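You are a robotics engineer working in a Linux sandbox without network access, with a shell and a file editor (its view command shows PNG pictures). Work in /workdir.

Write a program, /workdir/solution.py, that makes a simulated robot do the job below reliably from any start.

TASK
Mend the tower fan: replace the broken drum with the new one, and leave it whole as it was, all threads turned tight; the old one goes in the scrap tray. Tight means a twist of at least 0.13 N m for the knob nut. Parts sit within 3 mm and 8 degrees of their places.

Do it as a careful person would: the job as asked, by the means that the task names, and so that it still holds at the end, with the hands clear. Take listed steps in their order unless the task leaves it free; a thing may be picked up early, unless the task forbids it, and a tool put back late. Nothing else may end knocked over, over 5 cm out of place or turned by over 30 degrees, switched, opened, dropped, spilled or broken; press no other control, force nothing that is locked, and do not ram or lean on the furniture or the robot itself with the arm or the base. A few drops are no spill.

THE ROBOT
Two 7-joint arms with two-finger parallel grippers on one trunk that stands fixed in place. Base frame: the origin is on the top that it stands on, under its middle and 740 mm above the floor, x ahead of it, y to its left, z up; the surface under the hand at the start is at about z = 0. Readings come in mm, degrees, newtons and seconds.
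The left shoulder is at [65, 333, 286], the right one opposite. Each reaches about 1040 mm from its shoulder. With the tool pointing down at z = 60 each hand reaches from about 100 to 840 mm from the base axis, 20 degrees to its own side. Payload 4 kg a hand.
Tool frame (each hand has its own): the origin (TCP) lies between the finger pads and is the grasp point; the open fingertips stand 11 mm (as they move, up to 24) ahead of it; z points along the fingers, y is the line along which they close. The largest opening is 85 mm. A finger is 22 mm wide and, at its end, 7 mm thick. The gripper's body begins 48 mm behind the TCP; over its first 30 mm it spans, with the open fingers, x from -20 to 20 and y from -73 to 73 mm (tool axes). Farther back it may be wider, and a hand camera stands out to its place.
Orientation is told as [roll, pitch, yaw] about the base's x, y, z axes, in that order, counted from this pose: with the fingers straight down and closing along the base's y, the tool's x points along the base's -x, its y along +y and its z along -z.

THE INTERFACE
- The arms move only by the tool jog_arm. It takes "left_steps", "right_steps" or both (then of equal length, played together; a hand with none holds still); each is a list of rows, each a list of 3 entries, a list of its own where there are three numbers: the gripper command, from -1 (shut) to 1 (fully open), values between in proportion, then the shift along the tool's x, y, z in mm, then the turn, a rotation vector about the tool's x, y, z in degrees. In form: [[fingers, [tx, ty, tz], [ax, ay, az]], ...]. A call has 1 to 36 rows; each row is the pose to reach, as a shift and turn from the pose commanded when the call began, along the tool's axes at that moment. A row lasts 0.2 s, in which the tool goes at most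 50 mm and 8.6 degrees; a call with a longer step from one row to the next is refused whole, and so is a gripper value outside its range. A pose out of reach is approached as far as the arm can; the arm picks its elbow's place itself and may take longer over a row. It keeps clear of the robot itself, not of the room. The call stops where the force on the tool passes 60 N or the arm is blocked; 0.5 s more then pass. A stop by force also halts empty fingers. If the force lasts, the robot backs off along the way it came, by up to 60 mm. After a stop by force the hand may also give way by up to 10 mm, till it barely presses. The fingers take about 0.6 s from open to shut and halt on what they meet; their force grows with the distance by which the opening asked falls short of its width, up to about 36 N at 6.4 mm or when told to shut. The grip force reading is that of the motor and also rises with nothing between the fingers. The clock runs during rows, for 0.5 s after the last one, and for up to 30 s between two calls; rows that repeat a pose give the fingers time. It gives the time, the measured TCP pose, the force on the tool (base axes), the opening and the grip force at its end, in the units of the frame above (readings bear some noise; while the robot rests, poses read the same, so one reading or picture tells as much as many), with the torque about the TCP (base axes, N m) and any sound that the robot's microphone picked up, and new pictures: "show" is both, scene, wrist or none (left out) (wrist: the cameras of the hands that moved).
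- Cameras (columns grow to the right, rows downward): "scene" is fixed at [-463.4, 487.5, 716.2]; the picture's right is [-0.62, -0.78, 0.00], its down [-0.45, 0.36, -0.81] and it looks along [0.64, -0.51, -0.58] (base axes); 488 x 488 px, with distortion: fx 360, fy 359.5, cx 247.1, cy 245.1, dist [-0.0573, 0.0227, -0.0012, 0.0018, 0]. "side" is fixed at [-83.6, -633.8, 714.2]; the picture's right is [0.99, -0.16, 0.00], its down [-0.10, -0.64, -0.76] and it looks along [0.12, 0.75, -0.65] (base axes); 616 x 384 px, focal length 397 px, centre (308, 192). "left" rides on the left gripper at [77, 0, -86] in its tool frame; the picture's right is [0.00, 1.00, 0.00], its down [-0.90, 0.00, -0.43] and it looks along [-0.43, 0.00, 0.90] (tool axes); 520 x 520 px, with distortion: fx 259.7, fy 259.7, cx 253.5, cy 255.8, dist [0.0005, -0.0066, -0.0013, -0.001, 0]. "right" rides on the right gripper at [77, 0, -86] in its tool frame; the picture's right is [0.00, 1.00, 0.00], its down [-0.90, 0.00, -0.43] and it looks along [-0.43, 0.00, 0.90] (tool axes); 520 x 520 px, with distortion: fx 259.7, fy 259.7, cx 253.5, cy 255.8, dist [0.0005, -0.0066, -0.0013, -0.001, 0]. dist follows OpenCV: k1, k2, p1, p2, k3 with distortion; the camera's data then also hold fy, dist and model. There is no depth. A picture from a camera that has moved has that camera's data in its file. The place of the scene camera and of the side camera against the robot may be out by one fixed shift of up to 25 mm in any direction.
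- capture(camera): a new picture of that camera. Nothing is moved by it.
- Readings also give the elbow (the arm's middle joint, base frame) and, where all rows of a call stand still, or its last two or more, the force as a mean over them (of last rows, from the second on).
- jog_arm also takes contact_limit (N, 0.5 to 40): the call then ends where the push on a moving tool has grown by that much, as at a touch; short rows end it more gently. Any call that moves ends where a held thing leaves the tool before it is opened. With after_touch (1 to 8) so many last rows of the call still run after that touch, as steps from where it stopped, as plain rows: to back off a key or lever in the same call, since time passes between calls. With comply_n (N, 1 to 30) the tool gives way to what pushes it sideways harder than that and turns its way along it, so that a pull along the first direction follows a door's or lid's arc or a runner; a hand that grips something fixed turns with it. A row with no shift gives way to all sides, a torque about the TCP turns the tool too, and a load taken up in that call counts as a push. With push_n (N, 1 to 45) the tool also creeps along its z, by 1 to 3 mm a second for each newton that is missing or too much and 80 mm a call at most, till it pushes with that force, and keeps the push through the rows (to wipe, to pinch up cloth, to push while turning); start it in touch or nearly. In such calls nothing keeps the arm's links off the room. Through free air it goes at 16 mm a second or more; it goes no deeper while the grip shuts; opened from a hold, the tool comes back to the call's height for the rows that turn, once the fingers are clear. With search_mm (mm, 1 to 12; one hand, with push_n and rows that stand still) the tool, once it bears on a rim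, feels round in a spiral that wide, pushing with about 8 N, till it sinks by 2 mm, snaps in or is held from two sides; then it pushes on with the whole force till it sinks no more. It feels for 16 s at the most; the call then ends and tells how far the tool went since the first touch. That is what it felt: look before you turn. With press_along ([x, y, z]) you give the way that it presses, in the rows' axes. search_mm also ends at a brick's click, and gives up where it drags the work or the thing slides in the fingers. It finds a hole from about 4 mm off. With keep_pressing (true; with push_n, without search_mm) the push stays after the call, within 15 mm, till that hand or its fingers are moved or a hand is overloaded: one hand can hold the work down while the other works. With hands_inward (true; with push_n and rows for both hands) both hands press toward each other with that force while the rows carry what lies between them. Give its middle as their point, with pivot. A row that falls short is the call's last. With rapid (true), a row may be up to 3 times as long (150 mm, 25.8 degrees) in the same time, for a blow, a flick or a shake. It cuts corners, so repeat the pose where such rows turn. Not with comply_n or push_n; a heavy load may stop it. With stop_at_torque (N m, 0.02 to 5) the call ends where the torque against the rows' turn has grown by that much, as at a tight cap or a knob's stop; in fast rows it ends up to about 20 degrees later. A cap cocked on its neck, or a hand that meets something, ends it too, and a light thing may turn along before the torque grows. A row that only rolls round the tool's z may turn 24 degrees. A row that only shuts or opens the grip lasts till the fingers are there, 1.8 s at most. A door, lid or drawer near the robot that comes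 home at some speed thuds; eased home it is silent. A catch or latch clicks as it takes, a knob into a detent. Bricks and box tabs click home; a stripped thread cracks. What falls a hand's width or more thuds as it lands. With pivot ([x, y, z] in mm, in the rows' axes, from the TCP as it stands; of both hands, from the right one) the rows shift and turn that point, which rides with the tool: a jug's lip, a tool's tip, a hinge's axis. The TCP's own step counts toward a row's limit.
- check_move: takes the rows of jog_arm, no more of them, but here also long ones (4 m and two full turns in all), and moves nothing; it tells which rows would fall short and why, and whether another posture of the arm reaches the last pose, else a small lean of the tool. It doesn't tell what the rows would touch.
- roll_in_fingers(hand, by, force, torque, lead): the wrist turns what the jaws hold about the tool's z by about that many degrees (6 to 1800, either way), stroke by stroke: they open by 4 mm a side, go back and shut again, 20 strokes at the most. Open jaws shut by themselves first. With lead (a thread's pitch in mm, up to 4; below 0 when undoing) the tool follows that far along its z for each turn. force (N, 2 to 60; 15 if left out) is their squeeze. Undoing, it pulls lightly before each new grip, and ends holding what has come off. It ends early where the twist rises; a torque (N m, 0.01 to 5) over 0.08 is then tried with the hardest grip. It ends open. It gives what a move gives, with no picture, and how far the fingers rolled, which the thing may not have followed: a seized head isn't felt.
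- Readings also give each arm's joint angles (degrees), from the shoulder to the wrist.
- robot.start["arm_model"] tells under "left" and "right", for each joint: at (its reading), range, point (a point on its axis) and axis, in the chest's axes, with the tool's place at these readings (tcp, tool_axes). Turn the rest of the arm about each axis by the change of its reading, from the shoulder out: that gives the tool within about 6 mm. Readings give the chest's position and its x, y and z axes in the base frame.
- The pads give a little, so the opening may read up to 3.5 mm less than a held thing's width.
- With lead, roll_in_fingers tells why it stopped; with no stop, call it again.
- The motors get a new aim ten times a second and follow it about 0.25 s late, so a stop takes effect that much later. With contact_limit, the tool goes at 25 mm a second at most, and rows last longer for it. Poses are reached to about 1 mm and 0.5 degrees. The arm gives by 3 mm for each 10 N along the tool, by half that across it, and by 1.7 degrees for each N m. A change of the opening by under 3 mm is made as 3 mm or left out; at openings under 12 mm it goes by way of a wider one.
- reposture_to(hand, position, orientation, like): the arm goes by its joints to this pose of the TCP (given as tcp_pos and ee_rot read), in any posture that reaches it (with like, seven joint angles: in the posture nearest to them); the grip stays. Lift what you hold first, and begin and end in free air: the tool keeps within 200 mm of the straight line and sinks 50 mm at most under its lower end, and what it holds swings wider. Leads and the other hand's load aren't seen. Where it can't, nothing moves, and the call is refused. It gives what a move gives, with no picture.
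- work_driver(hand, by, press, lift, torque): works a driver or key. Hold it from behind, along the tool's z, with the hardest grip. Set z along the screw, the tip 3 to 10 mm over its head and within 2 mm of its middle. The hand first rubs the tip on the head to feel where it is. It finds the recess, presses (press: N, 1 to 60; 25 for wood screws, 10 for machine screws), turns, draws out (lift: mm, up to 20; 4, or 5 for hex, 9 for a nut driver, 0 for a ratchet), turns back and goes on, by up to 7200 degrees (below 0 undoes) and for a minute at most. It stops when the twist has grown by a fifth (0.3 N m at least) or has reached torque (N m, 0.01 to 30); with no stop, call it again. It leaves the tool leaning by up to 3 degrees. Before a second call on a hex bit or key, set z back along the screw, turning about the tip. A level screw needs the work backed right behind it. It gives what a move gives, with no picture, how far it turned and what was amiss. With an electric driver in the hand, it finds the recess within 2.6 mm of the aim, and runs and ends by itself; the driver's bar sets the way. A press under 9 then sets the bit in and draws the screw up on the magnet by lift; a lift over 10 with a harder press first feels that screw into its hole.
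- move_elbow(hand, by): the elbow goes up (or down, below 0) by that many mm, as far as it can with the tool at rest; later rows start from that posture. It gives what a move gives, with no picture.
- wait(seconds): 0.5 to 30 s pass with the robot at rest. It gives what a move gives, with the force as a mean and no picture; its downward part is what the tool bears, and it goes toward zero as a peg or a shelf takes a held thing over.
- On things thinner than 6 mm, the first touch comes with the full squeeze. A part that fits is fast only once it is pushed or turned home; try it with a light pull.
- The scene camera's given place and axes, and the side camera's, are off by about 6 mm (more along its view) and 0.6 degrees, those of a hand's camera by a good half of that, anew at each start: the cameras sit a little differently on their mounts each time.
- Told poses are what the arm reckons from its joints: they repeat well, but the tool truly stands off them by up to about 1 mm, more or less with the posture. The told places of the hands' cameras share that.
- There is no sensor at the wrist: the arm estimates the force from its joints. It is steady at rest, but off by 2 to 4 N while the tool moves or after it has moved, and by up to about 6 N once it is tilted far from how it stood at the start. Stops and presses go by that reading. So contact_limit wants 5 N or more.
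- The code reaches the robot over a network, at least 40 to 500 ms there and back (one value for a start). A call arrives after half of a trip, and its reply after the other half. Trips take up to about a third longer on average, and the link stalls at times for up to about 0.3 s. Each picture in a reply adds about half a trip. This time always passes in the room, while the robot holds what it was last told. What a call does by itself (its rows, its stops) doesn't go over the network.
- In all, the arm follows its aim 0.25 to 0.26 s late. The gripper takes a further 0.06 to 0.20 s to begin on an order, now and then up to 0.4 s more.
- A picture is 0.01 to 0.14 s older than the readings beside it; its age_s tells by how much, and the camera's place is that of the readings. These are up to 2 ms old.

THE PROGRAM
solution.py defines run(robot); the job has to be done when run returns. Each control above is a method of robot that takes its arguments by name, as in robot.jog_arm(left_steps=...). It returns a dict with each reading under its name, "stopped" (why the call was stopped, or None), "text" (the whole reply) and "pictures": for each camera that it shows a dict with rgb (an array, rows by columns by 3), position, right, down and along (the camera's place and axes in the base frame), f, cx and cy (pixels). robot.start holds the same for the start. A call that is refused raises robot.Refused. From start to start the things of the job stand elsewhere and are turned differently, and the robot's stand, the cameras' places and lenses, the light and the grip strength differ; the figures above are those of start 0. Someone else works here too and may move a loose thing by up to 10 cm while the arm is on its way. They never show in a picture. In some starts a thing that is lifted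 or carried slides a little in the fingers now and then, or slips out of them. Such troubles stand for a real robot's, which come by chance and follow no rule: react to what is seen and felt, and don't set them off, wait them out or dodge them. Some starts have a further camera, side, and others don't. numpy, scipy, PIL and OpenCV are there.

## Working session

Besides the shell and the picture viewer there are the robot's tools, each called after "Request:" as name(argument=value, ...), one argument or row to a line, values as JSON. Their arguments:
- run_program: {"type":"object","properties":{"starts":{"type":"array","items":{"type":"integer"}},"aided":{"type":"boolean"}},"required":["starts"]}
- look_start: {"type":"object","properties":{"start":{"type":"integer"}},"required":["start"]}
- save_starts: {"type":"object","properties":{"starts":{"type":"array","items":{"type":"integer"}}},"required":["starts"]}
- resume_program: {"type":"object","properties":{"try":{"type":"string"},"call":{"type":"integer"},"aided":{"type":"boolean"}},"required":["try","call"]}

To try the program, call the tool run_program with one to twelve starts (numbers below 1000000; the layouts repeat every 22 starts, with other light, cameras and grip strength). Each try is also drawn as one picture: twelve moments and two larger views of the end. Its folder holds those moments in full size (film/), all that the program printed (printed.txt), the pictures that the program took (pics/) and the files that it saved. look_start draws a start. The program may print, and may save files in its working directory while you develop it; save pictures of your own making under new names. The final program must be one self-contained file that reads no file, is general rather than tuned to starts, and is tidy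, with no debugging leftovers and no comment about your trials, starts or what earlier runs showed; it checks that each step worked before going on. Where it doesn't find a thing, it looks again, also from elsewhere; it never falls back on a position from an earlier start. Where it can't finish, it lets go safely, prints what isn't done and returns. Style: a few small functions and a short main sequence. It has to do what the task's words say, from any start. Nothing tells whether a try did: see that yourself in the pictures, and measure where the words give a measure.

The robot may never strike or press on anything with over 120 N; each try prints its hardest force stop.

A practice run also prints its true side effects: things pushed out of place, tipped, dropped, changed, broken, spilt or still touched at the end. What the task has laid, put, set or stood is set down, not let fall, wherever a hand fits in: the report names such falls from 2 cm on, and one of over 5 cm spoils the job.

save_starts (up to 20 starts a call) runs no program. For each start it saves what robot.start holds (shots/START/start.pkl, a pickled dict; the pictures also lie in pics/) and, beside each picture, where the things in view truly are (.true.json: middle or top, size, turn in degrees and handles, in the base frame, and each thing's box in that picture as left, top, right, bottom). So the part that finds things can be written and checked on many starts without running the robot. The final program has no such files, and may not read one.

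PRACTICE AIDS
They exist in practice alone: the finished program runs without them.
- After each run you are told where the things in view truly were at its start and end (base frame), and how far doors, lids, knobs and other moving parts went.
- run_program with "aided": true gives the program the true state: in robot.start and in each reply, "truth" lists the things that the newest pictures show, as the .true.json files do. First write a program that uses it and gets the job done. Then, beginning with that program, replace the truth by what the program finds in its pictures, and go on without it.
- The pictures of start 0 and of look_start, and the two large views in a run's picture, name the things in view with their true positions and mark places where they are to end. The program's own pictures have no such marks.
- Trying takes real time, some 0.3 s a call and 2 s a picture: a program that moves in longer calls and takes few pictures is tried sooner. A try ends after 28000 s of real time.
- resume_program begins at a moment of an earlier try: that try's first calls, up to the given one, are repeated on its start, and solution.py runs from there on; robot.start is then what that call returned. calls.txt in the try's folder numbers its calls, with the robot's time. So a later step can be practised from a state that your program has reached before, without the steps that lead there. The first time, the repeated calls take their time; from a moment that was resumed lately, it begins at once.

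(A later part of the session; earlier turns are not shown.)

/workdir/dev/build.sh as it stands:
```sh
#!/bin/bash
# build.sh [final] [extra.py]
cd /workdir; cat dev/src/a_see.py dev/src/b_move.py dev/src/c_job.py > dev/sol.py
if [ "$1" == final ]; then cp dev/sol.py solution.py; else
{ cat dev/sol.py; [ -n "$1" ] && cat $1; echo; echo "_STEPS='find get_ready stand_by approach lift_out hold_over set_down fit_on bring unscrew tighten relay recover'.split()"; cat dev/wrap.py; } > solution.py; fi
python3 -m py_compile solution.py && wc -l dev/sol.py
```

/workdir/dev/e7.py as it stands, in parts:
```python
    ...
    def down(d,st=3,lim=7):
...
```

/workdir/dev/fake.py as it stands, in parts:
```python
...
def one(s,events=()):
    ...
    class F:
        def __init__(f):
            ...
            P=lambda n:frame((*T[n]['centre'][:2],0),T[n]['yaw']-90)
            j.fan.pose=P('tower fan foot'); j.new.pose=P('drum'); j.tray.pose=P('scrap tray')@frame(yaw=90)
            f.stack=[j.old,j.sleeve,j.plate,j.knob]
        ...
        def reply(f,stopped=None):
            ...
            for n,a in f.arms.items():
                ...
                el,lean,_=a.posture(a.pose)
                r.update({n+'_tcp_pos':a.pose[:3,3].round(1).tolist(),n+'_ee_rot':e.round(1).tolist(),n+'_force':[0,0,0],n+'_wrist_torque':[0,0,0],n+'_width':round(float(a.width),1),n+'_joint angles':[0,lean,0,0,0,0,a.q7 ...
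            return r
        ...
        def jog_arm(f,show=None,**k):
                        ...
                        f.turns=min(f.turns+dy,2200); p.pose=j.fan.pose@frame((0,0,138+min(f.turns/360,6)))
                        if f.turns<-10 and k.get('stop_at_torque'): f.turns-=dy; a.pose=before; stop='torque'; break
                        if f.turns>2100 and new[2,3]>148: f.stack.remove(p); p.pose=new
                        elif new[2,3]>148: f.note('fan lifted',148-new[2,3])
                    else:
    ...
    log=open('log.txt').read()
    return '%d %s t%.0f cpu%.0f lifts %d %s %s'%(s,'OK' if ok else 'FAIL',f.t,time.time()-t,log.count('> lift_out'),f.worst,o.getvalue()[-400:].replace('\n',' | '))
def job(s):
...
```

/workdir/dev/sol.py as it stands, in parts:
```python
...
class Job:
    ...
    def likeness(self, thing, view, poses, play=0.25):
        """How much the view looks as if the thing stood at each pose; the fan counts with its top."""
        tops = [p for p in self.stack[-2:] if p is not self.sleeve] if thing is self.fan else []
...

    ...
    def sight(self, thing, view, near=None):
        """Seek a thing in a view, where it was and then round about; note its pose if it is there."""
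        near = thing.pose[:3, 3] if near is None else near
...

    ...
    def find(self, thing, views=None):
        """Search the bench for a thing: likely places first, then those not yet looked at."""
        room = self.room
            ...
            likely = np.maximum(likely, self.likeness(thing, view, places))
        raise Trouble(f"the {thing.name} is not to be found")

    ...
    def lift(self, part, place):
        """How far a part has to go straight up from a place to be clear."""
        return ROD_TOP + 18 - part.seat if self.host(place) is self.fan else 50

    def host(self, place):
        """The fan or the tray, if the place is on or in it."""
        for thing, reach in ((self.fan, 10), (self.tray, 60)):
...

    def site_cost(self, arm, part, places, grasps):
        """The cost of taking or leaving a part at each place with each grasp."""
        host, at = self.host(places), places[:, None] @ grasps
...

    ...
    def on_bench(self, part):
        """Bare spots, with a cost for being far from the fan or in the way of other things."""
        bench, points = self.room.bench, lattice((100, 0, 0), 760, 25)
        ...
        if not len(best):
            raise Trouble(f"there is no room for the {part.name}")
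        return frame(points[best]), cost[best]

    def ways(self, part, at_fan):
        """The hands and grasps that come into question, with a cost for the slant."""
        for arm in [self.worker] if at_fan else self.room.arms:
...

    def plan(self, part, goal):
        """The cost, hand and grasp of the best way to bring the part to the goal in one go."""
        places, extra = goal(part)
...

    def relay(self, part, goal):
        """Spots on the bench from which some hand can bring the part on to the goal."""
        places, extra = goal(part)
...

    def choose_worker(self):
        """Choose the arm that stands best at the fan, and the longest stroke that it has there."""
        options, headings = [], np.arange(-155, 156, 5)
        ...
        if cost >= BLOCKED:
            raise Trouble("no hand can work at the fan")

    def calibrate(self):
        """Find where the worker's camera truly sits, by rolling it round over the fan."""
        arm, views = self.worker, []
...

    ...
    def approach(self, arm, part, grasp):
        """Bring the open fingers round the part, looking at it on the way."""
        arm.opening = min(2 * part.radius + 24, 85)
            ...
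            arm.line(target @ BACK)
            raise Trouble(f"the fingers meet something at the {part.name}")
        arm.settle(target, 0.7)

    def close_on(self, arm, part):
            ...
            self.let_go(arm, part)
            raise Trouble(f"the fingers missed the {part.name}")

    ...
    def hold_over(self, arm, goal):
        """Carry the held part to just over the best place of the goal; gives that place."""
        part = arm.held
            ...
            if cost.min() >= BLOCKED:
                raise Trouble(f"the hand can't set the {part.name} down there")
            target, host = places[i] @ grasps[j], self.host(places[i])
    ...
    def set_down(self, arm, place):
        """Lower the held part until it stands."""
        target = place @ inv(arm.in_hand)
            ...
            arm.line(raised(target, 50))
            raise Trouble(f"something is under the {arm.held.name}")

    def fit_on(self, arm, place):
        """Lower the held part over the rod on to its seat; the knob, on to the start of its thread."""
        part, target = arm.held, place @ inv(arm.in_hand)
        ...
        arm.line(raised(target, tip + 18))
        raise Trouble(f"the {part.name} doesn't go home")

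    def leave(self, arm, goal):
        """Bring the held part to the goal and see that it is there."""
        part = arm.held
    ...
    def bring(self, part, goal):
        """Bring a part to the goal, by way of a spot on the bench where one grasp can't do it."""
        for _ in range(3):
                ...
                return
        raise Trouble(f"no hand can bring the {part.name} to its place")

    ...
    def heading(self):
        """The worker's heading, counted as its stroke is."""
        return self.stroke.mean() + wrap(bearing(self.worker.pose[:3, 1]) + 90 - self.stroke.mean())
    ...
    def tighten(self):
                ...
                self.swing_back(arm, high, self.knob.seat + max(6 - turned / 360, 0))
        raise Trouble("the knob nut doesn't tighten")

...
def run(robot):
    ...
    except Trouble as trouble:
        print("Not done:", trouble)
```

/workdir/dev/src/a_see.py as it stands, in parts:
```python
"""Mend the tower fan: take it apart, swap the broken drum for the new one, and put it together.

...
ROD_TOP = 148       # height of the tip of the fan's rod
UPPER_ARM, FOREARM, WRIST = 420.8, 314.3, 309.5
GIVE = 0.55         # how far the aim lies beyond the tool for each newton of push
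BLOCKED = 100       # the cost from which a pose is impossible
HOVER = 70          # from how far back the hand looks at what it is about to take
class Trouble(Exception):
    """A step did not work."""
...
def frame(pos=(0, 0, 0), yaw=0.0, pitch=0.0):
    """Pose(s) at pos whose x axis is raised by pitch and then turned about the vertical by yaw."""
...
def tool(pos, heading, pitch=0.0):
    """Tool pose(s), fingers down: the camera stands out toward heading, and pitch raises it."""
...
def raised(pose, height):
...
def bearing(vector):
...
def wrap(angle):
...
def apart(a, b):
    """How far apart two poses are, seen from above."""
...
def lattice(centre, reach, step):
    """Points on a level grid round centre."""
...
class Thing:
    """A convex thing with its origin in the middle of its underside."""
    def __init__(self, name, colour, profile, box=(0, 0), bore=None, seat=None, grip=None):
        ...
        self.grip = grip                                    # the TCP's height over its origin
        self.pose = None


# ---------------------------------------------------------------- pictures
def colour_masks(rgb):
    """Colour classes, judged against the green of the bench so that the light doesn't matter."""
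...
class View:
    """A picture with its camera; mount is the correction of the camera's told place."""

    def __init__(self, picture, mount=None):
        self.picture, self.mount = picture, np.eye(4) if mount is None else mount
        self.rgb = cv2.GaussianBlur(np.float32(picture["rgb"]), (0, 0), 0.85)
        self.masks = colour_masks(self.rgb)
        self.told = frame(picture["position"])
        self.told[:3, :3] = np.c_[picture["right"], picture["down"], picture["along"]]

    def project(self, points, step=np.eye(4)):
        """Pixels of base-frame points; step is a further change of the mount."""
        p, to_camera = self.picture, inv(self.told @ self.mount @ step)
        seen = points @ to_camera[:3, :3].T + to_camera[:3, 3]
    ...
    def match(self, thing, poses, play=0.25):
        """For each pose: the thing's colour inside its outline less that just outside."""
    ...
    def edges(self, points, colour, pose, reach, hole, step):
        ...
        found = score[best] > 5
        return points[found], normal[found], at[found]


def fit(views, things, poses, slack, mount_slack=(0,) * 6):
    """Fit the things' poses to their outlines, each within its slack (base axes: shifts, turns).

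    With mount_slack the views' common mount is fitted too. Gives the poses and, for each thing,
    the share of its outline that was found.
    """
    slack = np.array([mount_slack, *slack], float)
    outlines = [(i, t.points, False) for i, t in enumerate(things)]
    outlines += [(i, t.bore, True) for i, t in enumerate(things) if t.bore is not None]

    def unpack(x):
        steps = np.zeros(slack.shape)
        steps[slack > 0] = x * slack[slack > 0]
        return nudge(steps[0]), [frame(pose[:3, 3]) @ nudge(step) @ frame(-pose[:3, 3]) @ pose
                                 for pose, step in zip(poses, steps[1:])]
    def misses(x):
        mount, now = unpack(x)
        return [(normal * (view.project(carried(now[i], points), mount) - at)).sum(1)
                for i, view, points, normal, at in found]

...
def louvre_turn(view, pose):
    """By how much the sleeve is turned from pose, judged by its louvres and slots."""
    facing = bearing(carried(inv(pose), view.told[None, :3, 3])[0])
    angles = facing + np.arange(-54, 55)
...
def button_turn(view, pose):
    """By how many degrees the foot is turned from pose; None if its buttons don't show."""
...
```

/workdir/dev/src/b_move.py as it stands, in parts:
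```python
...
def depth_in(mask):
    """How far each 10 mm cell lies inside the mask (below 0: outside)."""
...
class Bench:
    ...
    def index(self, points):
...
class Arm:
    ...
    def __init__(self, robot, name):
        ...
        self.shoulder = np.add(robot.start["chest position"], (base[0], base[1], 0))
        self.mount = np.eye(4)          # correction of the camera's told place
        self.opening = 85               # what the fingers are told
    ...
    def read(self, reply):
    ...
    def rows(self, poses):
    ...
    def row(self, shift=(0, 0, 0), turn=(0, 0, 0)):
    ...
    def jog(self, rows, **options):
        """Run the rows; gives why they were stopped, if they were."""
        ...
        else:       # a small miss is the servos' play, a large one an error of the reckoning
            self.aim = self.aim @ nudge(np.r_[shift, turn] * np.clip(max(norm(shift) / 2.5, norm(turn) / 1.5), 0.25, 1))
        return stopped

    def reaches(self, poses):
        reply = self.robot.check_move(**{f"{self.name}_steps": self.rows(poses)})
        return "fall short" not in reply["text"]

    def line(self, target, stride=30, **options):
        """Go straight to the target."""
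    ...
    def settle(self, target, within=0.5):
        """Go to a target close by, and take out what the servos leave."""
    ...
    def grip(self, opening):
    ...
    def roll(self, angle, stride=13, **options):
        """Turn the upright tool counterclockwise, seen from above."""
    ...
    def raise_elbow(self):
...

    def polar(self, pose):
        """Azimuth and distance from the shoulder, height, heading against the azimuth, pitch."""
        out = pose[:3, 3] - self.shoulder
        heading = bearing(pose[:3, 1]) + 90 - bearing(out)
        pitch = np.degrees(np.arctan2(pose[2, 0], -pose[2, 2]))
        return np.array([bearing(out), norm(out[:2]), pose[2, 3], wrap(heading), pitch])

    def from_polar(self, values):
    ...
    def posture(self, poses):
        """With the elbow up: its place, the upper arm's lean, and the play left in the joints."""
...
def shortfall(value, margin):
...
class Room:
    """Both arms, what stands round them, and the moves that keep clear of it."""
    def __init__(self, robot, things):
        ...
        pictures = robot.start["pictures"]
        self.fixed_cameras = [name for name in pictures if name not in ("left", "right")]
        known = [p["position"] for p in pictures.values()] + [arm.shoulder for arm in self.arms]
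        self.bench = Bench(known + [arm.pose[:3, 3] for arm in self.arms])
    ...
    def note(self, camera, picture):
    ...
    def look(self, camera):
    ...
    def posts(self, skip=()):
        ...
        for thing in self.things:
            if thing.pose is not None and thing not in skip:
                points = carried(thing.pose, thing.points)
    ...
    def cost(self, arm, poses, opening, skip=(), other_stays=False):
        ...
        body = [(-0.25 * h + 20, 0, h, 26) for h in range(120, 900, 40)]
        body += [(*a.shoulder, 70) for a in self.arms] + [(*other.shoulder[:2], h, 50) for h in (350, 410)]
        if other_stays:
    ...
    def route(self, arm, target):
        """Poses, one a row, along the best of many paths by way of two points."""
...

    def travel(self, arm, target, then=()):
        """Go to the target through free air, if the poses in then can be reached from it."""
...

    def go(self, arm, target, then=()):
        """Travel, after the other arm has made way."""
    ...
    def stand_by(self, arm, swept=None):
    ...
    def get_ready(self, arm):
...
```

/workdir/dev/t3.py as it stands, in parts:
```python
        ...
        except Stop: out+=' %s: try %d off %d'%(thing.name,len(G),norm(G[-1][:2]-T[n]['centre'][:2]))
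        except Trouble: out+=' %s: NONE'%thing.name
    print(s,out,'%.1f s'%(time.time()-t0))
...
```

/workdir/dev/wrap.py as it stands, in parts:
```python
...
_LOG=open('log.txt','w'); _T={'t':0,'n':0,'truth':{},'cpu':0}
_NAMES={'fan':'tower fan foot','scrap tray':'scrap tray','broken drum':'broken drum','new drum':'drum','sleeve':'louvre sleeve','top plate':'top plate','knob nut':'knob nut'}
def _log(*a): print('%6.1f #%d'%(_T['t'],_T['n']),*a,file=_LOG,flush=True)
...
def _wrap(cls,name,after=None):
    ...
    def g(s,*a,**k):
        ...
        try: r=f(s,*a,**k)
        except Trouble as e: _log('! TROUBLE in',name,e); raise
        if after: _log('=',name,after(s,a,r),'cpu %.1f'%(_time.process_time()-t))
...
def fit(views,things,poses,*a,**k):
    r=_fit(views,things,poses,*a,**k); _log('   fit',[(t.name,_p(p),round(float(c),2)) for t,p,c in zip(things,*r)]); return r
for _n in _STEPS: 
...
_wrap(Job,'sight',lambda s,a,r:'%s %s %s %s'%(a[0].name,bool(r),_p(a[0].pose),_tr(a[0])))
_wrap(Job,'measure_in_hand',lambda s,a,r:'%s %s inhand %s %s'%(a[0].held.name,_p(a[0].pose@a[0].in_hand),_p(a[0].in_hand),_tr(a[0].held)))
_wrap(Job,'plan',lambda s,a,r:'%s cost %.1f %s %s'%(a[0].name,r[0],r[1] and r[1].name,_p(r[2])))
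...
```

```bash
cd /workdir && cp -r dev/src dev/src_017 && python3 - <<'EOF'
import re
p='dev/src/a_see.py'; s=open(p).read()
s=s.replace('''        self.pose = None

''','''        self.pose, self.lost = None, True

''')
s=s.replace('''    """A picture with its camera; mount is the correction of the camera's told place."""

    def __init__(self, picture, mount=None):
        self.picture, self.mount = picture, np.eye(4) if mount is None else mount
        self.rgb = cv2.GaussianBlur(np.float32(picture["rgb"]), (0, 0), 0.85)
        self.masks = colour_masks(self.rgb)
        self.told = frame(picture["position"])
        self.told[:3, :3] = np.c_[picture["right"], picture["down"], picture["along"]]
''','''    """A picture with its camera; mount is the correction of the camera's told place, if known."""

    def __init__(self, picture, mount=None):
        self.picture, self.exact = picture, mount is not None
        self.rgb = cv2.GaussianBlur(np.float32(picture["rgb"]), (0, 0), 0.85)
        self.masks = colour_masks(self.rgb)
        told = frame(picture["position"])
        told[:3, :3] = np.c_[picture["right"], picture["down"], picture["along"]]
        self.camera = told @ mount if self.exact else told
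''')
s=s.replace('''        """Pixels of base-frame points; step is a further change of the mount."""
        p, to_camera = self.picture, inv(self.told @ self.mount @ step)''','''        """Pixels of base-frame points; step is a change of the camera's place."""
        p, to_camera = self.picture, inv(self.camera @ step)''')
s=s.replace('''        return points[found], normal[found], at[found]


def fit(views, things, poses, slack, mount_slack=(0,) * 6):
    """Fit the things' poses to their outlines, each within its slack (base axes: shifts, turns).

    With mount_slack the views' common mount is fitted too. Gives the poses and, for each thing,
    the share of its outline that was found.
    """
    slack = np.array([mount_slack, *slack], float)
''','''        return points[found], normal[found], at[found]

    def locate(self, thing, pose, shift, turn=0):
        """Fit a thing's pose; gives it, and the share of the outline that was found."""
        doubt = 0 if self.exact else 3
        _, poses, shares = fit([self], [thing], [pose], [(0, 0, doubt, 0, 0, 0), (*shift, 0, 0, turn)])
        return poses[0], shares[0]


def fit(views, things, poses, slack):
    """Fit the cameras' common mount and the things' poses to the things' outlines.

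    slack holds, for the mount and then for each thing, its play in three shifts and three turns.
    Gives the mount, the poses and, for each thing, the share of its outline that was found.
    """
    slack = np.array(slack, float)
''')
s=s.replace('''    mount, now = unpack(x)
    views[0].mount[:] = views[0].mount @ mount
    return now, shares.mean(1)[:len(things)]''','''    return (*unpack(x), shares.mean(1)[:len(things)] * (abs(x).max() < 4))''')
s=s.replace("view.told[None, :3, 3]","view.camera[None, :3, 3]")
open(p,'w').write(s)

p='dev/src/b_move.py'; s=open(p).read()
s=s.replace('''        self.mount = np.eye(4)          # correction of the camera's told place''','''        self.mount = None               # correction of the camera's told place''')
s=s.replace('''np.clip(max(norm(shift) / 2.5, norm(turn) / 1.5), 0.25, 1))
        return stopped
''','''np.clip(max(norm(shift) / 2.5, norm(turn) / 1.5), 0.25, 1))
        if self.held and self.width < 2 * self.held.radius - 8:
            part, self.held = self.held, None
            part.pose, part.lost = self.pose @ self.in_hand, True
            raise Trouble(f"the {part.name} has slipped out of the fingers")
        return stopped
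''')
s=s.replace('''    def polar(self, pose):
        """Azimuth and distance from the shoulder, height, heading against the azimuth, pitch."""
        out = pose[:3, 3] - self.shoulder
        heading = bearing(pose[:3, 1]) + 90 - bearing(out)
        pitch = np.degrees(np.arctan2(pose[2, 0], -pose[2, 2]))
        return np.array([bearing(out), norm(out[:2]), pose[2, 3], wrap(heading), pitch])
''','''    def polar(self, poses):
        """Azimuth and distance from the shoulder, height, heading against the azimuth, pitch."""
        out = poses[..., :2, 3] - self.shoulder[:2]
        heading = wrap(bearing(poses[..., :3, 1]) + 90 - bearing(out))
        pitch = np.degrees(np.arctan2(poses[..., 2, 0], -poses[..., 2, 2]))
        return np.stack([bearing(out), norm(out, axis=-1), poses[..., 2, 3], heading, pitch], -1)

    def effort(self, poses):
        """A small cost for the way to each pose."""
        return abs(self.polar(poses) - self.polar(self.pose))[..., 3] / 300 + apart(poses, self.pose) / 500
''')
s=s.replace("if thing.pose is not None and thing not in skip:","if not thing.lost and thing not in skip:")
s=s.replace("body += [(*a.shoulder, 70) for a in self.arms]","body += [(*a.shoulder, 60) for a in self.arms]")
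old=s[s.index('    def travel(self, arm, target, then=()):'):s.index('    def go(self, arm, target, then=()):')]
new='''    def follow(self, arm, poses, then):
        """Go along the poses, leg by leg; False if they, or the poses in then, can't be reached."""
        costs = self.cost(arm, np.array([arm.pose, *poses]), max(arm.width, arm.opening), other_stays=True)
        if costs.max() >= max(BLOCKED, costs[0] + 5):
            return False
        legs = np.array_split(poses, (len(poses) + 21) // 22)
        for leg in legs:
            if not arm.reaches(np.array([*leg[::-3][::-1], *(then if leg is legs[-1] else ())])):
                return False
            stopped = arm.jog(arm.rows(leg))
            if stopped or norm(arm.pose[:3, 3] - leg[-1, :3, 3]) > 15:
                raise Trouble(f"the {arm.name} hand was held up: {stopped}")
        return True

    def travel(self, arm, target, then=()):
        """Go to the target through free air, if the poses in then can be reached from it."""
        for attempt in range(4):
            if self.follow(arm, self.route(arm, target), then):
                break
            if attempt == 1:
                arm.raise_elbow()
        else:
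            raise Trouble(f"the {arm.name} hand finds no way")
        elbow, lean, _ = arm.posture(arm.pose)
        if norm(elbow - arm.elbow) > 70 and lean * np.sign(arm.joints[1]) > 6:
            arm.raise_elbow()

'''
s=s.replace(old,new)
open(p,'w').write(s)
EOF
cat > dev/src/c_job.py <<'EOF'


# ---------------------------------------------------------------- the job

HEADINGS = np.arange(0, 360, 10)
BACK = frame((0, 0, -HOVER))


class Job:
    def __init__(self, robot):
        self.fan = Thing("fan", "white", [(2, 0), (8, 6), (8, 16), (6, 20), (2, 22)], box=(40, 40))
        self.tray = Thing("scrap tray", "red", [(6, 0), (9, 3), (9, 28)], box=(66, 51))
        self.old = Thing("broken drum", "brown", [(20.8, 0), (20.8, 90)], bore=3.4, seat=31, grip=85)
        self.new = Thing("new drum", "blue", [(20.8, 0), (20.8, 90)], bore=3.4, seat=31, grip=85)
        self.sleeve = Thing("sleeve", "white", [(29, 0), (29, 106)], bore=25, seat=22, grip=98)
        self.plate = Thing("top plate", "teal", [(24.8, 0), (28.9, 4), (28.9, 12), (27, 14)],
                           bore=3.4, seat=124, grip=25)
        self.knob = Thing("knob nut", "dark", [(15.6, 0), (15.6, 15.5), (14.2, 17)], seat=KNOB_SEAT, grip=27.5)
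        self.stack = [self.old, self.sleeve, self.plate, self.knob]     # what is on the fan, from below
        self.room = Room(robot, [self.tray, self.new, self.fan, *self.stack])
        self.undone = 0         # by how much the knob nut is turned back from tight
        self.worker = None      # the arm that works at the fan
        self.stroke = None      # the headings between which it can roll there
        self.station = None     # where the fan stood when those two were chosen

    # ---- finding things

    def put_fan(self, pose):
        self.fan.pose = pose
        self.knob.seat = KNOB_SEAT + np.clip(self.undone, 0, THREAD) / 360
        for part in self.stack:
            part.pose, part.lost = pose @ frame((0, 0, part.seat)), False

    def likeness(self, thing, view, poses, play=0.25):
        """How much the view looks as if the thing stood at each pose; the fan counts with its top."""
        tops = [p for p in self.stack[-2:] if p is not self.sleeve] if thing is self.fan else []
        scores = [view.match(p, poses @ frame((0, 0, p.seat)), play) for p in tops]
        return np.mean(scores + [view.match(thing, poses, play)], 0)

    def scan(self, thing, view, near, reach):
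        poses = frame(lattice(near, reach, 6))
        best = poses[self.likeness(thing, view, poses).argmax()]
        if not thing.round:
            poses = frame(lattice(best[:3, 3], 15, 5)[:, None], np.arange(0, 180, 5)).reshape(-1, 4, 4)
            best = poses[self.likeness(thing, view, poses, 0.1).argmax()]
        return best

    def sight(self, thing, view, near=None):
        """Seek a thing in a view, where it was and then round about; note its pose if it is there."""
        near = thing.pose[:3, 3] if near is None else near
        for start in [None] if thing.lost else [thing.pose, None]:
            start = self.scan(thing, view, near * (1, 1, 0), 140) if start is None else start
            pose, share = view.locate(thing, start, (8, 8, 0), 0 if thing.round else 6)
            if share > 0.42 and self.likeness(thing, view, pose[None])[0] > 0.25:
                break
        else:
            return False
        if thing.pose is not None:
            period = 1 if thing.round else 90 if thing is self.fan else 180
            pose = pose @ frame(yaw=period * round(bearing((inv(pose) @ thing.pose)[:3, 0]) / period))
        if thing is self.fan:
            self.put_fan(pose @ frame(yaw=button_turn(view, pose) or 0))
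        else:
            thing.pose = pose @ frame(yaw=louvre_turn(view, pose)) if thing is self.sleeve else pose
        thing.lost = False
        return True

    def expect(self, thing, view, within=15):
        """See that a thing is still where it was; a part on the fan, by way of the fan."""
        thing = self.fan if thing in self.stack else thing
        before = thing.pose
        thing.lost = not self.sight(thing, view)
        turn = 0 if thing.round else bearing((inv(before) @ thing.pose)[:3, 0])
        if thing.lost or apart(before, thing.pose) > within or abs(turn) > 25:
            raise Trouble(f"the {thing.name} isn't where it was")

    def look_over(self, point):
        """Take a picture of a point from high up, with the hand that does it best."""
        poses = np.concatenate([tool(point, HEADINGS, pitch) @ frame((x, 0, -back))
                                for pitch, x, back in ((0, 0, 320), (0, 90, 320), (0, -90, 320), (25, -60, 350))])
        arms = self.room.arms
        costs = np.array([self.room.cost(arm, poses, arm.width) + arm.effort(poses) + 5 * bool(arm.held) for arm in arms])
        which, best = np.unravel_index(costs.argmin(), costs.shape)
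        if costs.min() < BLOCKED:
            self.room.go(arms[which], poses[best])
        return self.room.look(arms[which].name)

    def fell_on_fan(self, part):
        """Whether a part that was lost over the fan sits on it again."""
        view = self.look_over(self.fan.pose[:3, 3])
        self.expect(self.fan, view)
        seat = self.fan.pose @ frame((0, 0, part.seat))
        pose, share = view.locate(part, seat, (2, 2, 2))
        if share > 0.35 and norm(pose[:3, 3] - seat[:3, 3]) < 8:
            self.stack.append(part)
            self.put_fan(self.fan.pose)
        return part in self.stack

    def find(self, thing, views):
        """Search the bench for a thing: likely places first, then those not yet looked at."""
        if thing.seat and thing.pose is not None and apart(thing.pose, self.fan.pose) < 30 and self.fell_on_fan(thing):
            return
        room, places = self.room, frame(lattice((100, 0, 0), 760, 12))
        posts = room.posts()[:6]
        free = (norm(places[:, None, :2, 3] - posts[:, :2], axis=2) - posts[:, 2]).min(1) > thing.radius / 2
        places = places[free & (room.bench.room[room.bench.index(places[:, :3, 3])] > 30)]
        likely = np.max([self.likeness(thing, view, places) for view in views], 0)
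        far = apart(places, frame((200, 0, 0))) / 3000 if thing.pose is None else apart(places, thing.pose) / 500
        unseen = np.ones(len(places))
        for _ in range(8):
            guess = places[(np.maximum(likely, 0.3) / (1 + 3 * far) * unseen).argmax()]
            view = self.look_over(guess[:3, 3])
            if self.sight(thing, view, guess[:3, 3]):
                return
            unseen = np.minimum(unseen, apart(places, guess) / 250)
            likely = np.maximum(likely, self.likeness(thing, view, places))
        raise Trouble(f"the {thing.name} is not to be found")

    def measure_in_hand(self, arm, shift=(0, 0, 5)):
        """See how the held part sits between the fingers, by default how far it has slid down."""
        part, view = arm.held, self.room.look(arm.name)
        usual, free = (view.locate(part, arm.pose @ arm.in_hand, play) for play in (shift, (3, 3, 5)))
        pose, share = free if free[1] > usual[1] + 0.2 else usual
        if share > 0.25:
            arm.in_hand = inv(arm.pose) @ pose @ frame(yaw=louvre_turn(view, pose) if part is self.sleeve else 0)
        return view

    # ---- choosing hands, grasps and places

    def lift(self, part, place):
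        """How far a part has to go straight up from a place to be clear."""
        return ROD_TOP + 20 - part.seat if self.host(place) is self.fan else 50

    def host(self, place):
        """The fan or the tray, if the place is on or in it."""
        for thing, reach in ((self.fan, (10, 10)), (self.tray, (66, 51))):
            if (abs((inv(thing.pose) @ place)[..., :2, 3]) < reach).all():
                return thing
        return None

    def site_cost(self, arm, part, places, grasps):
        """The cost of taking or leaving a part at each place with each grasp."""
        host, at = self.host(places), places[:, None] @ grasps
        skip = [part, host] + (self.stack if host is self.fan else [])
        stages = np.stack([at, at @ BACK, raised(at, self.lift(part, places))])
        return self.room.cost(arm, stages, min(2 * part.radius + 24, 85), skip).max(0)

    def on_fan(self, part):
        return (self.fan.pose @ frame((0, 0, part.seat)))[None], np.zeros(1)

    def in_tray(self, part):
        points = np.array([(x, y, 4) for x in (-24, 0, 24) for y in (-12, 0, 12)])
        return self.tray.pose @ frame(points), norm(points[:, :2], axis=1) / 25

    def on_bench(self, part):
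        """Bare spots, with a cost for being far from the fan or in the way of other things."""
        bench, points = self.room.bench, lattice((100, 0, 0), 760, 25)
        posts = self.room.posts([part])
        space = (norm(points[:, None, :2] - posts[:, :2], axis=2) - posts[:, 2]).min(1)
        space = np.minimum(space, depth_in(bench.bare)[bench.index(points)]) - part.radius
        points, space = points[space > 15], space[space > 15]
        cost = norm(points - self.fan.pose[:3, 3], axis=1) / 300 + 3 * shortfall(space, 45)
        if part.height > 40:
            for thing in (self.fan, self.tray, self.new):
                if thing is not part:
                    cost += 12 * shortfall(apart(frame(points), thing.pose), 170)
        best = np.argsort(cost)[:150]
        if not len(best):
            raise Trouble(f"there is no room for the {part.name}")
        return frame(points[best]), cost[best]

    def ways(self, part, at_fan):
        """The hands and grasps that come into question, with a cost for the slant."""
        for arm in [self.worker] if at_fan else self.room.arms:
            for pitch in (0,) if at_fan or part.height < 40 else (0, 25, 45, -25):
                yield arm, tool((0, 0, part.grip - abs(pitch) / 15), HEADINGS, pitch), abs(pitch) / 25

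    def plan(self, part, goal):
        """The cost, hand and grasp of the best way to bring the part to the goal in one go."""
        places, extra = goal(part)
        to_fan, options = goal == self.on_fan, []
        for arm, grasps, slant in self.ways(part, to_fan or part in self.stack):
            take = self.site_cost(arm, part, part.pose[None], grasps)[0] + arm.effort(part.pose @ grasps)
            if take.min() < BLOCKED:
                keyed = to_fan and part in (self.sleeve, self.plate)
                leave = self.site_cost(arm, part, places, grasps if keyed else grasps[::3]) + extra[:, None]
                total = take + slant + (leave[0] if keyed else leave.min())
                options.append((total.min(), arm, grasps[total.argmin()]))
        return min(options, key=lambda option: option[0], default=(np.inf, None, None))

    def relay(self, part, goal):
        """Spots on the bench from which some hand can bring the part on to the goal."""
        places, extra = goal(part)
        spots, cost = self.on_bench(part)
        last = [((self.site_cost(arm, part, places, grasps) + extra[:, None]).min() + slant, arm, grasps)
                for arm, grasps, slant in self.ways(part, goal == self.on_fan)]
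        leave, arm, grasps = min(last, key=lambda option: option[0])
        cost = cost + leave + self.site_cost(arm, part, spots, grasps[::3]).min(1)
        return lambda _: (spots, cost)

    def choose_worker(self):
        """Choose the arm that stands best at the fan, and the longest stroke that it has there."""
        options, headings = [], np.arange(-155, 156, 5)
        for arm in self.room.arms:
            azimuth = bearing(self.fan.pose[:3, 3] - arm.shoulder)
            points = self.fan.pose[:3, 3] + np.outer((165, 175, 118, 270), (0, 0, 1))
            costs = self.room.cost(arm, tool(points[:, None], azimuth + headings), 56, [self.fan, *self.stack])
            sweep = costs[:2].max(0)
            options += [(sweep[a:b + 1].max() + costs[:, a:b + 1].max(0).min() + 200 / (b - a), arm, azimuth + headings[[a, b]])
                        for a in range(len(headings)) for b in range(a + 12, len(headings), 6)]
        cost, self.worker, self.stroke = min(options, key=lambda option: option[0])
        if cost >= BLOCKED:
            raise Trouble("no hand can work at the fan")
        self.station = self.fan.pose

    def calibrate(self):
        """Find where the worker's camera truly sits, by rolling it round over the fan."""
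        arm, views = self.worker, []
        azimuth = bearing(self.fan.pose[:3, 3] - arm.shoulder)
        for heading, z in ((145, 280), (50, 220), (-50, 280), (-145, 220)):
            headings, heights = np.meshgrid(np.arange(-155, 156, 10), np.arange(205, 300, 15))
            poses = tool(self.fan.pose[:3, 3] + heights[..., None] * (0, 0, 1), azimuth + headings)
            cost = self.room.cost(arm, poses, arm.width) + abs(headings - heading) / 30 + abs(heights - z) / 100
            self.room.go(arm, poses.reshape(-1, 4, 4)[cost.argmin()])
            views.append(self.room.look(arm.name))
            self.expect(self.fan, views[-1])
        things = [self.fan] + [part for part in self.stack[-2:] if part is not self.sleeve][:1]
        slack = (4, 4, 4, 0.4, 0.4, 0.4), (8, 8, 0, 0, 0, 6), (8, 8, 0, 0, 0, 0)
        arm.mount, poses, _ = fit(views, things, [t.pose for t in things], slack[:len(things) + 1])
        self.put_fan(poses[0])

    # ---- taking and leaving

    def approach(self, arm, part, grasp):
        """Bring the open fingers round the part, looking at it on the way."""
        arm.opening = min(2 * part.radius + 24, 85)
        target = part.pose @ grasp
        self.room.go(arm, target @ BACK, [target])
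        self.expect(part, self.room.look(arm.name))
        target[:3, 3] = (part.pose @ grasp)[:3, 3]
        arm.line(target @ frame((0, 0, -45)))
        if arm.line(target @ frame((0, 0, -4)), 5, contact_limit=8):
            arm.line(target @ BACK)
            raise Trouble(f"the fingers meet something at the {part.name}")
        arm.settle(target, 0.7)
        view = self.room.look(arm.name)
        pose, share = view.locate(part, part.pose, (3, 3, 0))
        if share < 0.25 or apart(pose, part.pose) > 5:
            arm.line(target @ BACK)
            raise Trouble(f"the {part.name} isn't between the fingers")

    def close_on(self, arm, part):
        arm.grip(0)
        if abs(arm.width + 1 - 2 * part.radius) > 4:
            self.let_go(arm, part)
            raise Trouble(f"the fingers missed the {part.name}")

    def let_go(self, arm, part):
        arm.held = None
        arm.grip(2 * part.radius + 24)
        arm.line(arm.pose @ BACK)

    def hold(self, arm, part):
        """Note the gripped part as held, and see how it sits."""
        arm.held, arm.in_hand = part, inv(arm.pose) @ part.pose
        if part in self.stack:
            self.stack.remove(part)
        self.measure_in_hand(arm, (3, 3, 0))

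    def hold_over(self, arm, goal):
        """Carry the held part to just over the best place of the goal; gives that place."""
        part = arm.held
        places, extra = goal(part)
        keyed = goal == self.on_fan and part in (self.sleeve, self.plate)
        turns = frame(yaw=np.zeros(1) if keyed else HEADINGS)
        grasps = turns @ inv(arm.in_hand)
        cost = self.site_cost(arm, part, places, grasps) + extra[:, None] + arm.effort(places[:, None] @ grasps)
        i, j = np.unravel_index(cost.argmin(), cost.shape)
        if cost.min() >= BLOCKED:
            raise Trouble(f"the hand can't set the {part.name} down there")
        target, host = places[i] @ grasps[j], self.host(places[i])
        self.room.go(arm, raised(target, self.lift(part, places[i])), [target])
        view = self.measure_in_hand(arm)
        if host:
            self.expect(host, view)
            places, _ = goal(part)
        return places[i] @ turns[j]

    def lower(self, arm, place):
        """Lower the held part until it bears on something; gives its height over the place."""
        def height():
            return (arm.pose @ arm.in_hand)[2, 3] - place[2, 3]

        arm.line(raised(arm.pose, -6 - height()), 5, contact_limit=7)
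        if abs(height()) > HOME:
            self.measure_in_hand(arm)
        return height()

    def set_down(self, arm, place):
        """Lower the held part until it stands."""
        target = place @ inv(arm.in_hand)
        arm.line(raised(target, 35))
        if self.lower(arm, place) > 3 and self.lower(arm, place) > 6:
            arm.line(raised(target, 60))
            self.room.bench.bare[self.room.bench.index(lattice(place[:3, 3], 60, 5))] = False
            raise Trouble(f"something is under the {arm.held.name}")

    def fit_on(self, arm, place):
        """Lower the held part over the rod on to its seat; the knob, on to the start of its thread."""
        part, target = arm.held, place @ inv(arm.in_hand)
        tip = ROD_TOP - part.seat
        arm.line(raised(target, tip + 6))
        arm.settle(raised(target, tip + 2.5))
        for turn in (14, -28, 14, None):
            height = self.lower(arm, place)
            if -4 < height < HOME:
                return
            if height < 0 or not turn:
                break
            if part is self.sleeve and height < 8:
                arm.roll(turn, 2, push_n=6, stop_at_torque=0.25)
            else:
                arm.jog([arm.row()] * 2, push_n=8, search_mm=3)
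        arm.line(raised(arm.pose, tip + 20 - height), 15)
        raise Trouble(f"the {part.name} doesn't go home")

    def leave(self, arm, goal):
        """Bring the held part to the goal and see that it is there."""
        part = arm.held
        place = self.hold_over(arm, goal)
        if goal == self.on_fan:
            self.fit_on(arm, place)
            self.stack.append(part)
        else:
            self.set_down(arm, place)
        part.pose, arm.held = place, None
        if part is not self.knob or goal != self.on_fan:
            self.let_go(arm, part)
            self.expect(part, self.room.look(arm.name))

    def bring(self, part, goal):
        """Bring a part to the goal, by way of a spot on the bench where one grasp can't do it."""
        for _ in range(3):
            cost, arm, grasp = self.plan(part, goal)
            stage = goal
            if cost > 6 and goal != self.on_bench:
                stop = self.relay(part, goal)
                first = self.plan(part, stop)
                if first[0] + 2 < cost:
                    (cost, arm, grasp), stage = first, stop
            if cost >= BLOCKED:
                break
            self.approach(arm, part, grasp)
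            self.close_on(arm, part)
            self.hold(arm, part)
            arm.line(raised(arm.pose, self.lift(part, part.pose)), 15)
            self.leave(arm, stage)
            if stage == goal:
                return
        raise Trouble(f"no hand can bring the {part.name} to its place")

    # ---- the knob nut

    def heading(self):
        """The worker's heading, counted as its stroke is."""
        return self.stroke.mean() + wrap(bearing(self.worker.pose[:3, 1]) + 90 - self.stroke.mean())

    def at_knob(self, heading):
        return tool(self.knob.pose[:3, 3] + (0, 0, self.knob.grip), heading)

    def take_knob(self, heading):
        self.approach(self.worker, self.knob, inv(self.knob.pose) @ self.at_knob(heading))
        self.close_on(self.worker, self.knob)

    def swing_back(self, heading):
        """Open the fingers, roll back to the heading and grip the knob again."""
        arm = self.worker
        arm.line(raised(arm.pose, 1))
        arm.grip(2 * self.knob.radius + 14)
        arm.roll(heading - self.heading())
        arm.settle(self.at_knob(heading), 1.2)
        self.close_on(arm, self.knob)

    def turn_knob(self, angle, stride=13, push=9, **options):
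        """Turn the gripped knob, pressing on it so that the fan stays put."""
        before = self.heading()
        stopped = self.worker.roll(angle, stride, push_n=push, **options)
        self.undone += self.heading() - before
        self.put_fan(self.fan.pose)
        return stopped

    def comes_off(self):
        """Lift the gripped knob a little; if the fan comes along, let it down again."""
        arm = self.worker
        self.hold(arm, self.knob)
        arm.line(raised(arm.pose, 8), 4)
        below = raised(arm.pose @ arm.in_hand, self.plate.seat - self.knob.seat - 4)
        plate, share = self.measure_in_hand(arm).locate(self.plate, below, (0, 0, 5))
        if share < 0.25 or plate[2, 3] < self.plate.seat + 4.5:
            self.undone = THREAD
            return True
        arm.line(raised(arm.pose, -8), 4)
        arm.held = None
        self.stack.append(self.knob)
        return False

    def unscrew(self):
        """Undo the knob nut and lay it aside."""
        if self.knob not in self.stack:
            return self.bring(self.knob, self.on_bench)
        arm, (low, high) = self.worker, self.stroke
        self.take_knob(low)
        arm.jog([arm.row()] * 3, push_n=14)
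        while self.undone < 2 * THREAD:
            self.turn_knob(high - low, push=14 if self.undone < 90 else 9)
            if self.undone > THREAD + 200 and self.comes_off():
                arm.line(raised(arm.pose, 18), 10)
                return self.leave(arm, self.on_bench)
            self.swing_back(low)
        raise Trouble("the knob nut doesn't come off")

    def holds(self):
        """Whether the gripped knob stands up to a firm twist."""
        twists = []
        for _ in range(3):
            self.turn_knob(-3, push=14)
            twists.append(self.worker.torque[2])
        return np.mean(twists) > 0.25

    def screw_on(self):
        """Set the knob nut on its thread and run it down until it is tight."""
        arm, (low, high) = self.worker, self.stroke
        if self.knob in self.stack:
            self.take_knob(high)
        else:
            self.bring(self.knob, self.on_fan)
        while self.undone > -THREAD / 2:
            if not low + 30 < self.heading() < high + 10:
                self.swing_back(high)
            span, stride = (300, 13) if self.undone > 600 else (200, 6)
            stopped = self.turn_knob(-min(self.heading() - low, span), stride, stop_at_torque=0.3)
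            if stopped and self.heading() > low + 10 and self.holds():
                self.let_go(arm, self.knob)
                if self.undone < 540:
                    return self.expect(self.fan, self.room.look(arm.name), 50)
                self.unscrew()
                break
        raise Trouble("the knob nut doesn't tighten")

    # ---- the steps as a whole

    def scrap(self):
        """See that the broken drum is in the tray, and bring it there if it isn't."""
        if self.old not in self.stack:
            view = self.look_over(self.old.pose[:3, 3])
            self.expect(self.old, view)
            if self.host(self.old.pose) is self.tray:
                return self.expect(self.tray, view)
        self.bring(self.old, self.in_tray)

    def take_stock(self, views=None):
        """Find what is lost, set down what is held, and get a hand ready for the fan."""
        room = self.room
        for thing in room.things:
            if thing.lost and thing not in self.stack:
                views = views or [room.look(name) for name in room.cameras]
                self.find(thing, views)
        for arm in room.arms:
            if arm.held:
                self.leave(arm, self.on_bench)
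        if self.station is None or apart(self.station, self.fan.pose) > 15:
            self.choose_worker()
        if self.worker.mount is None:
            self.calibrate()

    def begin(self):
        for arm in self.room.arms:
            self.room.get_ready(arm)
        self.take_stock(self.room.first_views)

    def back_off(self):
        """Open fingers that carry nothing, and raise hands that are low."""
        for arm in self.room.arms:
            if not arm.held and not arm.opening:
                arm.grip(arm.width + 24)
            if arm.pose[2, 3] < 195:
                arm.line(raised(arm.pose, min(200 - arm.pose[2, 3], 100)), 20)

    def persist(self, step, *arguments):
        """Do a step; after trouble, put things straight and do it again."""
        for attempt in range(ATTEMPTS):
            try:
                if attempt:
                    self.back_off()
                    self.take_stock()
                return step(*arguments)
            except (Trouble, self.room.robot.Refused) as trouble:
                print("Trouble:", trouble)
        raise Trouble("it keeps going wrong")

    def withdraw(self):
        """Leave both hands empty and clear of the work."""
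        self.back_off()
        for arm in self.room.arms:
            if arm.held:
                self.lower(arm, frame())
                self.let_go(arm, arm.held)
            if arm.pose[2, 3] < 300:
                self.room.stand_by(arm)


def run(robot):
    job = Job(robot)
    steps = [("find the fan, the new drum and the tray", job.begin),
             ("take off the knob nut", job.unscrew),
             ("take off the top plate", job.bring, job.plate, job.on_bench),
             ("take off the sleeve", job.bring, job.sleeve, job.on_bench),
             ("scrap the broken drum", job.bring, job.old, job.in_tray),
             ("put on the new drum", job.bring, job.new, job.on_fan),
             ("put back the sleeve", job.bring, job.sleeve, job.on_fan),
             ("put back the top plate", job.bring, job.plate, job.on_fan),
             ("screw the knob nut tight", job.screw_on),
             ("check the scrap tray", job.scrap)]
    try:
        while steps:
            job.persist(*steps[0][1:])
            steps.pop(0)
    except Trouble:
        print("Not done:", ", ".join(step[0] for step in steps))
    try:
        job.withdraw()
    except (Trouble, robot.Refused) as trouble:
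        print("The hands may not be clear:", trouble)
EOF
python3 - <<'EOF'
p='/workdir/dev/src/a_see.py'; s=open(p).read()
s=s.replace('''UPPER_ARM, FOREARM''','''KNOB_SEAT = 138     # height of the tight knob nut
THREAD = 2160       # the turn that takes it from the start of its thread to its seat, at 1 mm a turn
HOME = 2            # a part that stands less than this over its seat is home
ATTEMPTS = 6        # how often a step is tried
UPPER_ARM, FOREARM''',1)
open(p,'w').write(s)
p='/workdir/dev/src/b_move.py'; s=open(p).read()
s=s.replace('''        self.fixed_cameras = [name for name in pictures if name not in ("left", "right")]
''','''        self.cameras = list(pictures)
''')
open(p,'w').write(s)
p='/workdir/dev/wrap.py'; s=open(p).read()
s=s.replace("[(t.name,_p(p),round(float(c),2)) for t,p,c in zip(things,*r)]); return r","[(t.name,_p(p),round(float(c),2)) for t,p,c in zip(things,*r[1:])],'' if views[0].exact else 'dz%.1f'%r[0][2,3]); return r")
s=s.replace("_wrap(Job,'measure_in_hand'","_wrap(Job,'holds',lambda s,a,r:'%s undone %.0f'%(r,s.undone))\n_wrap(Job,'comes_off',lambda s,a,r:'%s undone %.0f'%(r,s.undone))\n_wrap(Job,'lower',lambda s,a,r:'%s %.1f'%(a[0].held.name,r))\n_wrap(Job,'measure_in_hand'")
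s=s.replace("_log('! TROUBLE in',name,e); raise","(getattr(e,'seen',0) or _log('! TROUBLE in',name,e)); e.seen=1; raise")
open(p,'w').write(s)
p='/workdir/dev/build.sh'; s=open(p).read()
s=s.replace("find get_ready stand_by approach lift_out hold_over set_down fit_on bring unscrew tighten relay recover","find get_ready stand_by approach hold hold_over set_down fit_on bring unscrew screw_on relay take_stock scrap withdraw fell_on_fan")
open(p,'w').write(s)
p='/workdir/dev/fake.py'; s=open(p).read()
s=s.replace(".told",".camera").replace("log.count('> lift_out')","log.count('> hold ')")
s=s.replace("n+'_wrist_torque':[0,0,0]","n+'_wrist_torque':[0,0,.4*(f.turns<=-5)]")
s=s.replace("if f.turns<-10 and k.get('stop_at_torque'): f.turns-=dy; a.pose=before; stop='torque'; break","if f.turns<-10 and k.get('stop_at_torque'): f.turns=-10; a.pose=before; stop='torque'; break")
s=s.replace("elif new[2,3]>148: f.note('fan lifted',148-new[2,3])","elif new[2,3]>148: f.note('fan lifted',148-new[2,3])")
open(p,'w').write(s)
EOF
dev/build.sh && time dev/fk 0 1 21 7
```

```text
1128 dev/sol.py
0 OK t426 cpu52 lifts 9 {'play': (12, '#0'), 'fall': (25, '#84')} Trouble: the right hand finds no way | Trouble: the right hand finds no way | Trouble: the right hand finds no way | Trouble: the right hand finds no way | Trouble: the right hand finds no way | Trouble: the right hand finds no way | Not done: check the scrap tray | 
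1 OK t437 cpu43 lifts 9 {'play': (20, '#0'), 'fall': (25, '#210')} 
21 OK t508 cpu39 lifts 9 {} Trouble: the top plate isn't between the fingers | 
7 OK t549 cpu45 lifts 10 {} Trouble: the scrap tray is not to be found | Trouble: the scrap tray isn't where it was | 
real	1m39.633s
user	2m39.880s
sys	0m20.447s
```

```bash
cd /workdir && grep -n "scrap\b\|route\|TROUBLE\|CHECK" fake/0/log.txt | tail -22 | cut -c1-200; grep -B6 "TROUBLE" fake/21/log.txt | cut -c1-200
```

```text
514: 425.2 #294 = route right 21 rows to [169.0, 208.0, 296.0, -139.0, 25.0] maxcost 193.3 cpu 0.4
515: 425.2 #294 = route right 21 rows to [169.0, 208.0, 296.0, -139.0, 25.0] maxcost 196.7 cpu 0.4
516: 425.2 #294 ! TROUBLE in scrap the right hand finds no way
518: 425.2 #294 > scrap
519: 425.2 #294 = route right 23 rows to [169.0, 208.0, 296.0, -139.0, 25.0] maxcost 196.1 cpu 0.4
520: 425.2 #294 = route right 18 rows to [169.0, 208.0, 296.0, -139.0, 25.0] maxcost 196.8 cpu 0.4
522: 425.2 #295 = route right 24 rows to [169.0, 208.0, 296.0, -139.0, 25.0] maxcost 196.7 cpu 0.4
523: 425.2 #295 = route right 17 rows to [169.0, 208.0, 296.0, -139.0, 25.0] maxcost 196.0 cpu 0.3
524: 425.2 #295 ! TROUBLE in scrap the right hand finds no way
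526: 425.2 #295 > scrap
527: 425.2 #295 = route right 23 rows to [169.0, 208.0, 296.0, -139.0, 25.0] maxcost 196.7 cpu 0.3
528: 425.2 #295 = route right 25 rows to [169.0, 208.0, 296.0, -139.0, 25.0] maxcost 196.6 cpu 0.3
530: 425.2 #296 = route right 18 rows to [169.0, 208.0, 296.0, -139.0, 25.0] maxcost 196.7 cpu 0.3
531: 425.2 #296 = route right 19 rows to [169.0, 208.0, 296.0, -139.0, 25.0] maxcost 197.6 cpu 0.3
532: 425.2 #296 ! TROUBLE in scrap the right hand finds no way
534: 425.2 #296 > scrap
535: 425.2 #296 = route right 19 rows to [169.0, 208.0, 296.0, -139.0, 25.0] maxcost 196.1 cpu 0.3
536: 425.2 #296 = route right 22 rows to [169.0, 208.0, 296.0, -139.0, 25.0] maxcost 201.1 cpu 0.3
538: 425.2 #297 = route right 24 rows to [169.0, 208.0, 296.0, -139.0, 25.0] maxcost 187.2 cpu 0.3
539: 425.2 #297 = route right 18 rows to [169.0, 208.0, 296.0, -139.0, 25.0] maxcost 193.5 cpu 0.3
540: 425.2 #297 ! TROUBLE in scrap the right hand finds no way
543: 425.2 #297 = route right 3 rows to [80.0, 440.0, 320.0, -135.0, 0.0] maxcost 0.0 cpu 0.3
 195.2 #139    jog_ r 1  ([-0.0, -0.0, 25.0], [0.0, 0.0, 0.0]) -> [148.9, 218.0, 194.0] [-0.0, 0.0, 174.0] F [0, 0, 0] Tz 0.0 w 81.8 q [0, 38, 0, 0, 0, 0, -87]  ['']
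 197.7 #140    jog_ r 9 {'contact_limit': 8} ([0.0, -0.0, 41.0], [0.0, 0.0, -0.0]) -> [148.9, 218.0, 153.0] [-0.0, 0.0, 174.1] F [0, 0, 0] Tz 0.0 w 81.8 q [0, 41, 0, 0, 0, 0, -87]  ['']
 198.6 #141    jog_ r 1  ([0.0, -0.0, 4.0], [0.0, 0.0, 0.0]) -> [148.9, 218.0, 149.0] [0.0, 0.0, 174.0] F [0, 0, 0] Tz 0.0 w 81.8 q [0, 41, 0, 0, 0, 0, -87]  ['']
 198.6 #142    capture right
 198.6 #142    fit [('top plate', '[149.9, 218.0, 124.0] y-165.9 t0.0', 0.23)] 
 199.9 #143    jog_ r 3  ([0.0, -0.0, -70.0], [0.0, 0.0, -0.0]) -> [148.9, 218.0, 219.0] [0.0, 0.0, 174.0] F [0, 0, 0] Tz 0.0 w 81.8 q [0, 37, 0, 0, 0, 0, -87]  ['']
 199.9 #143 ! TROUBLE in approach the top plate isn't between the fingers
```

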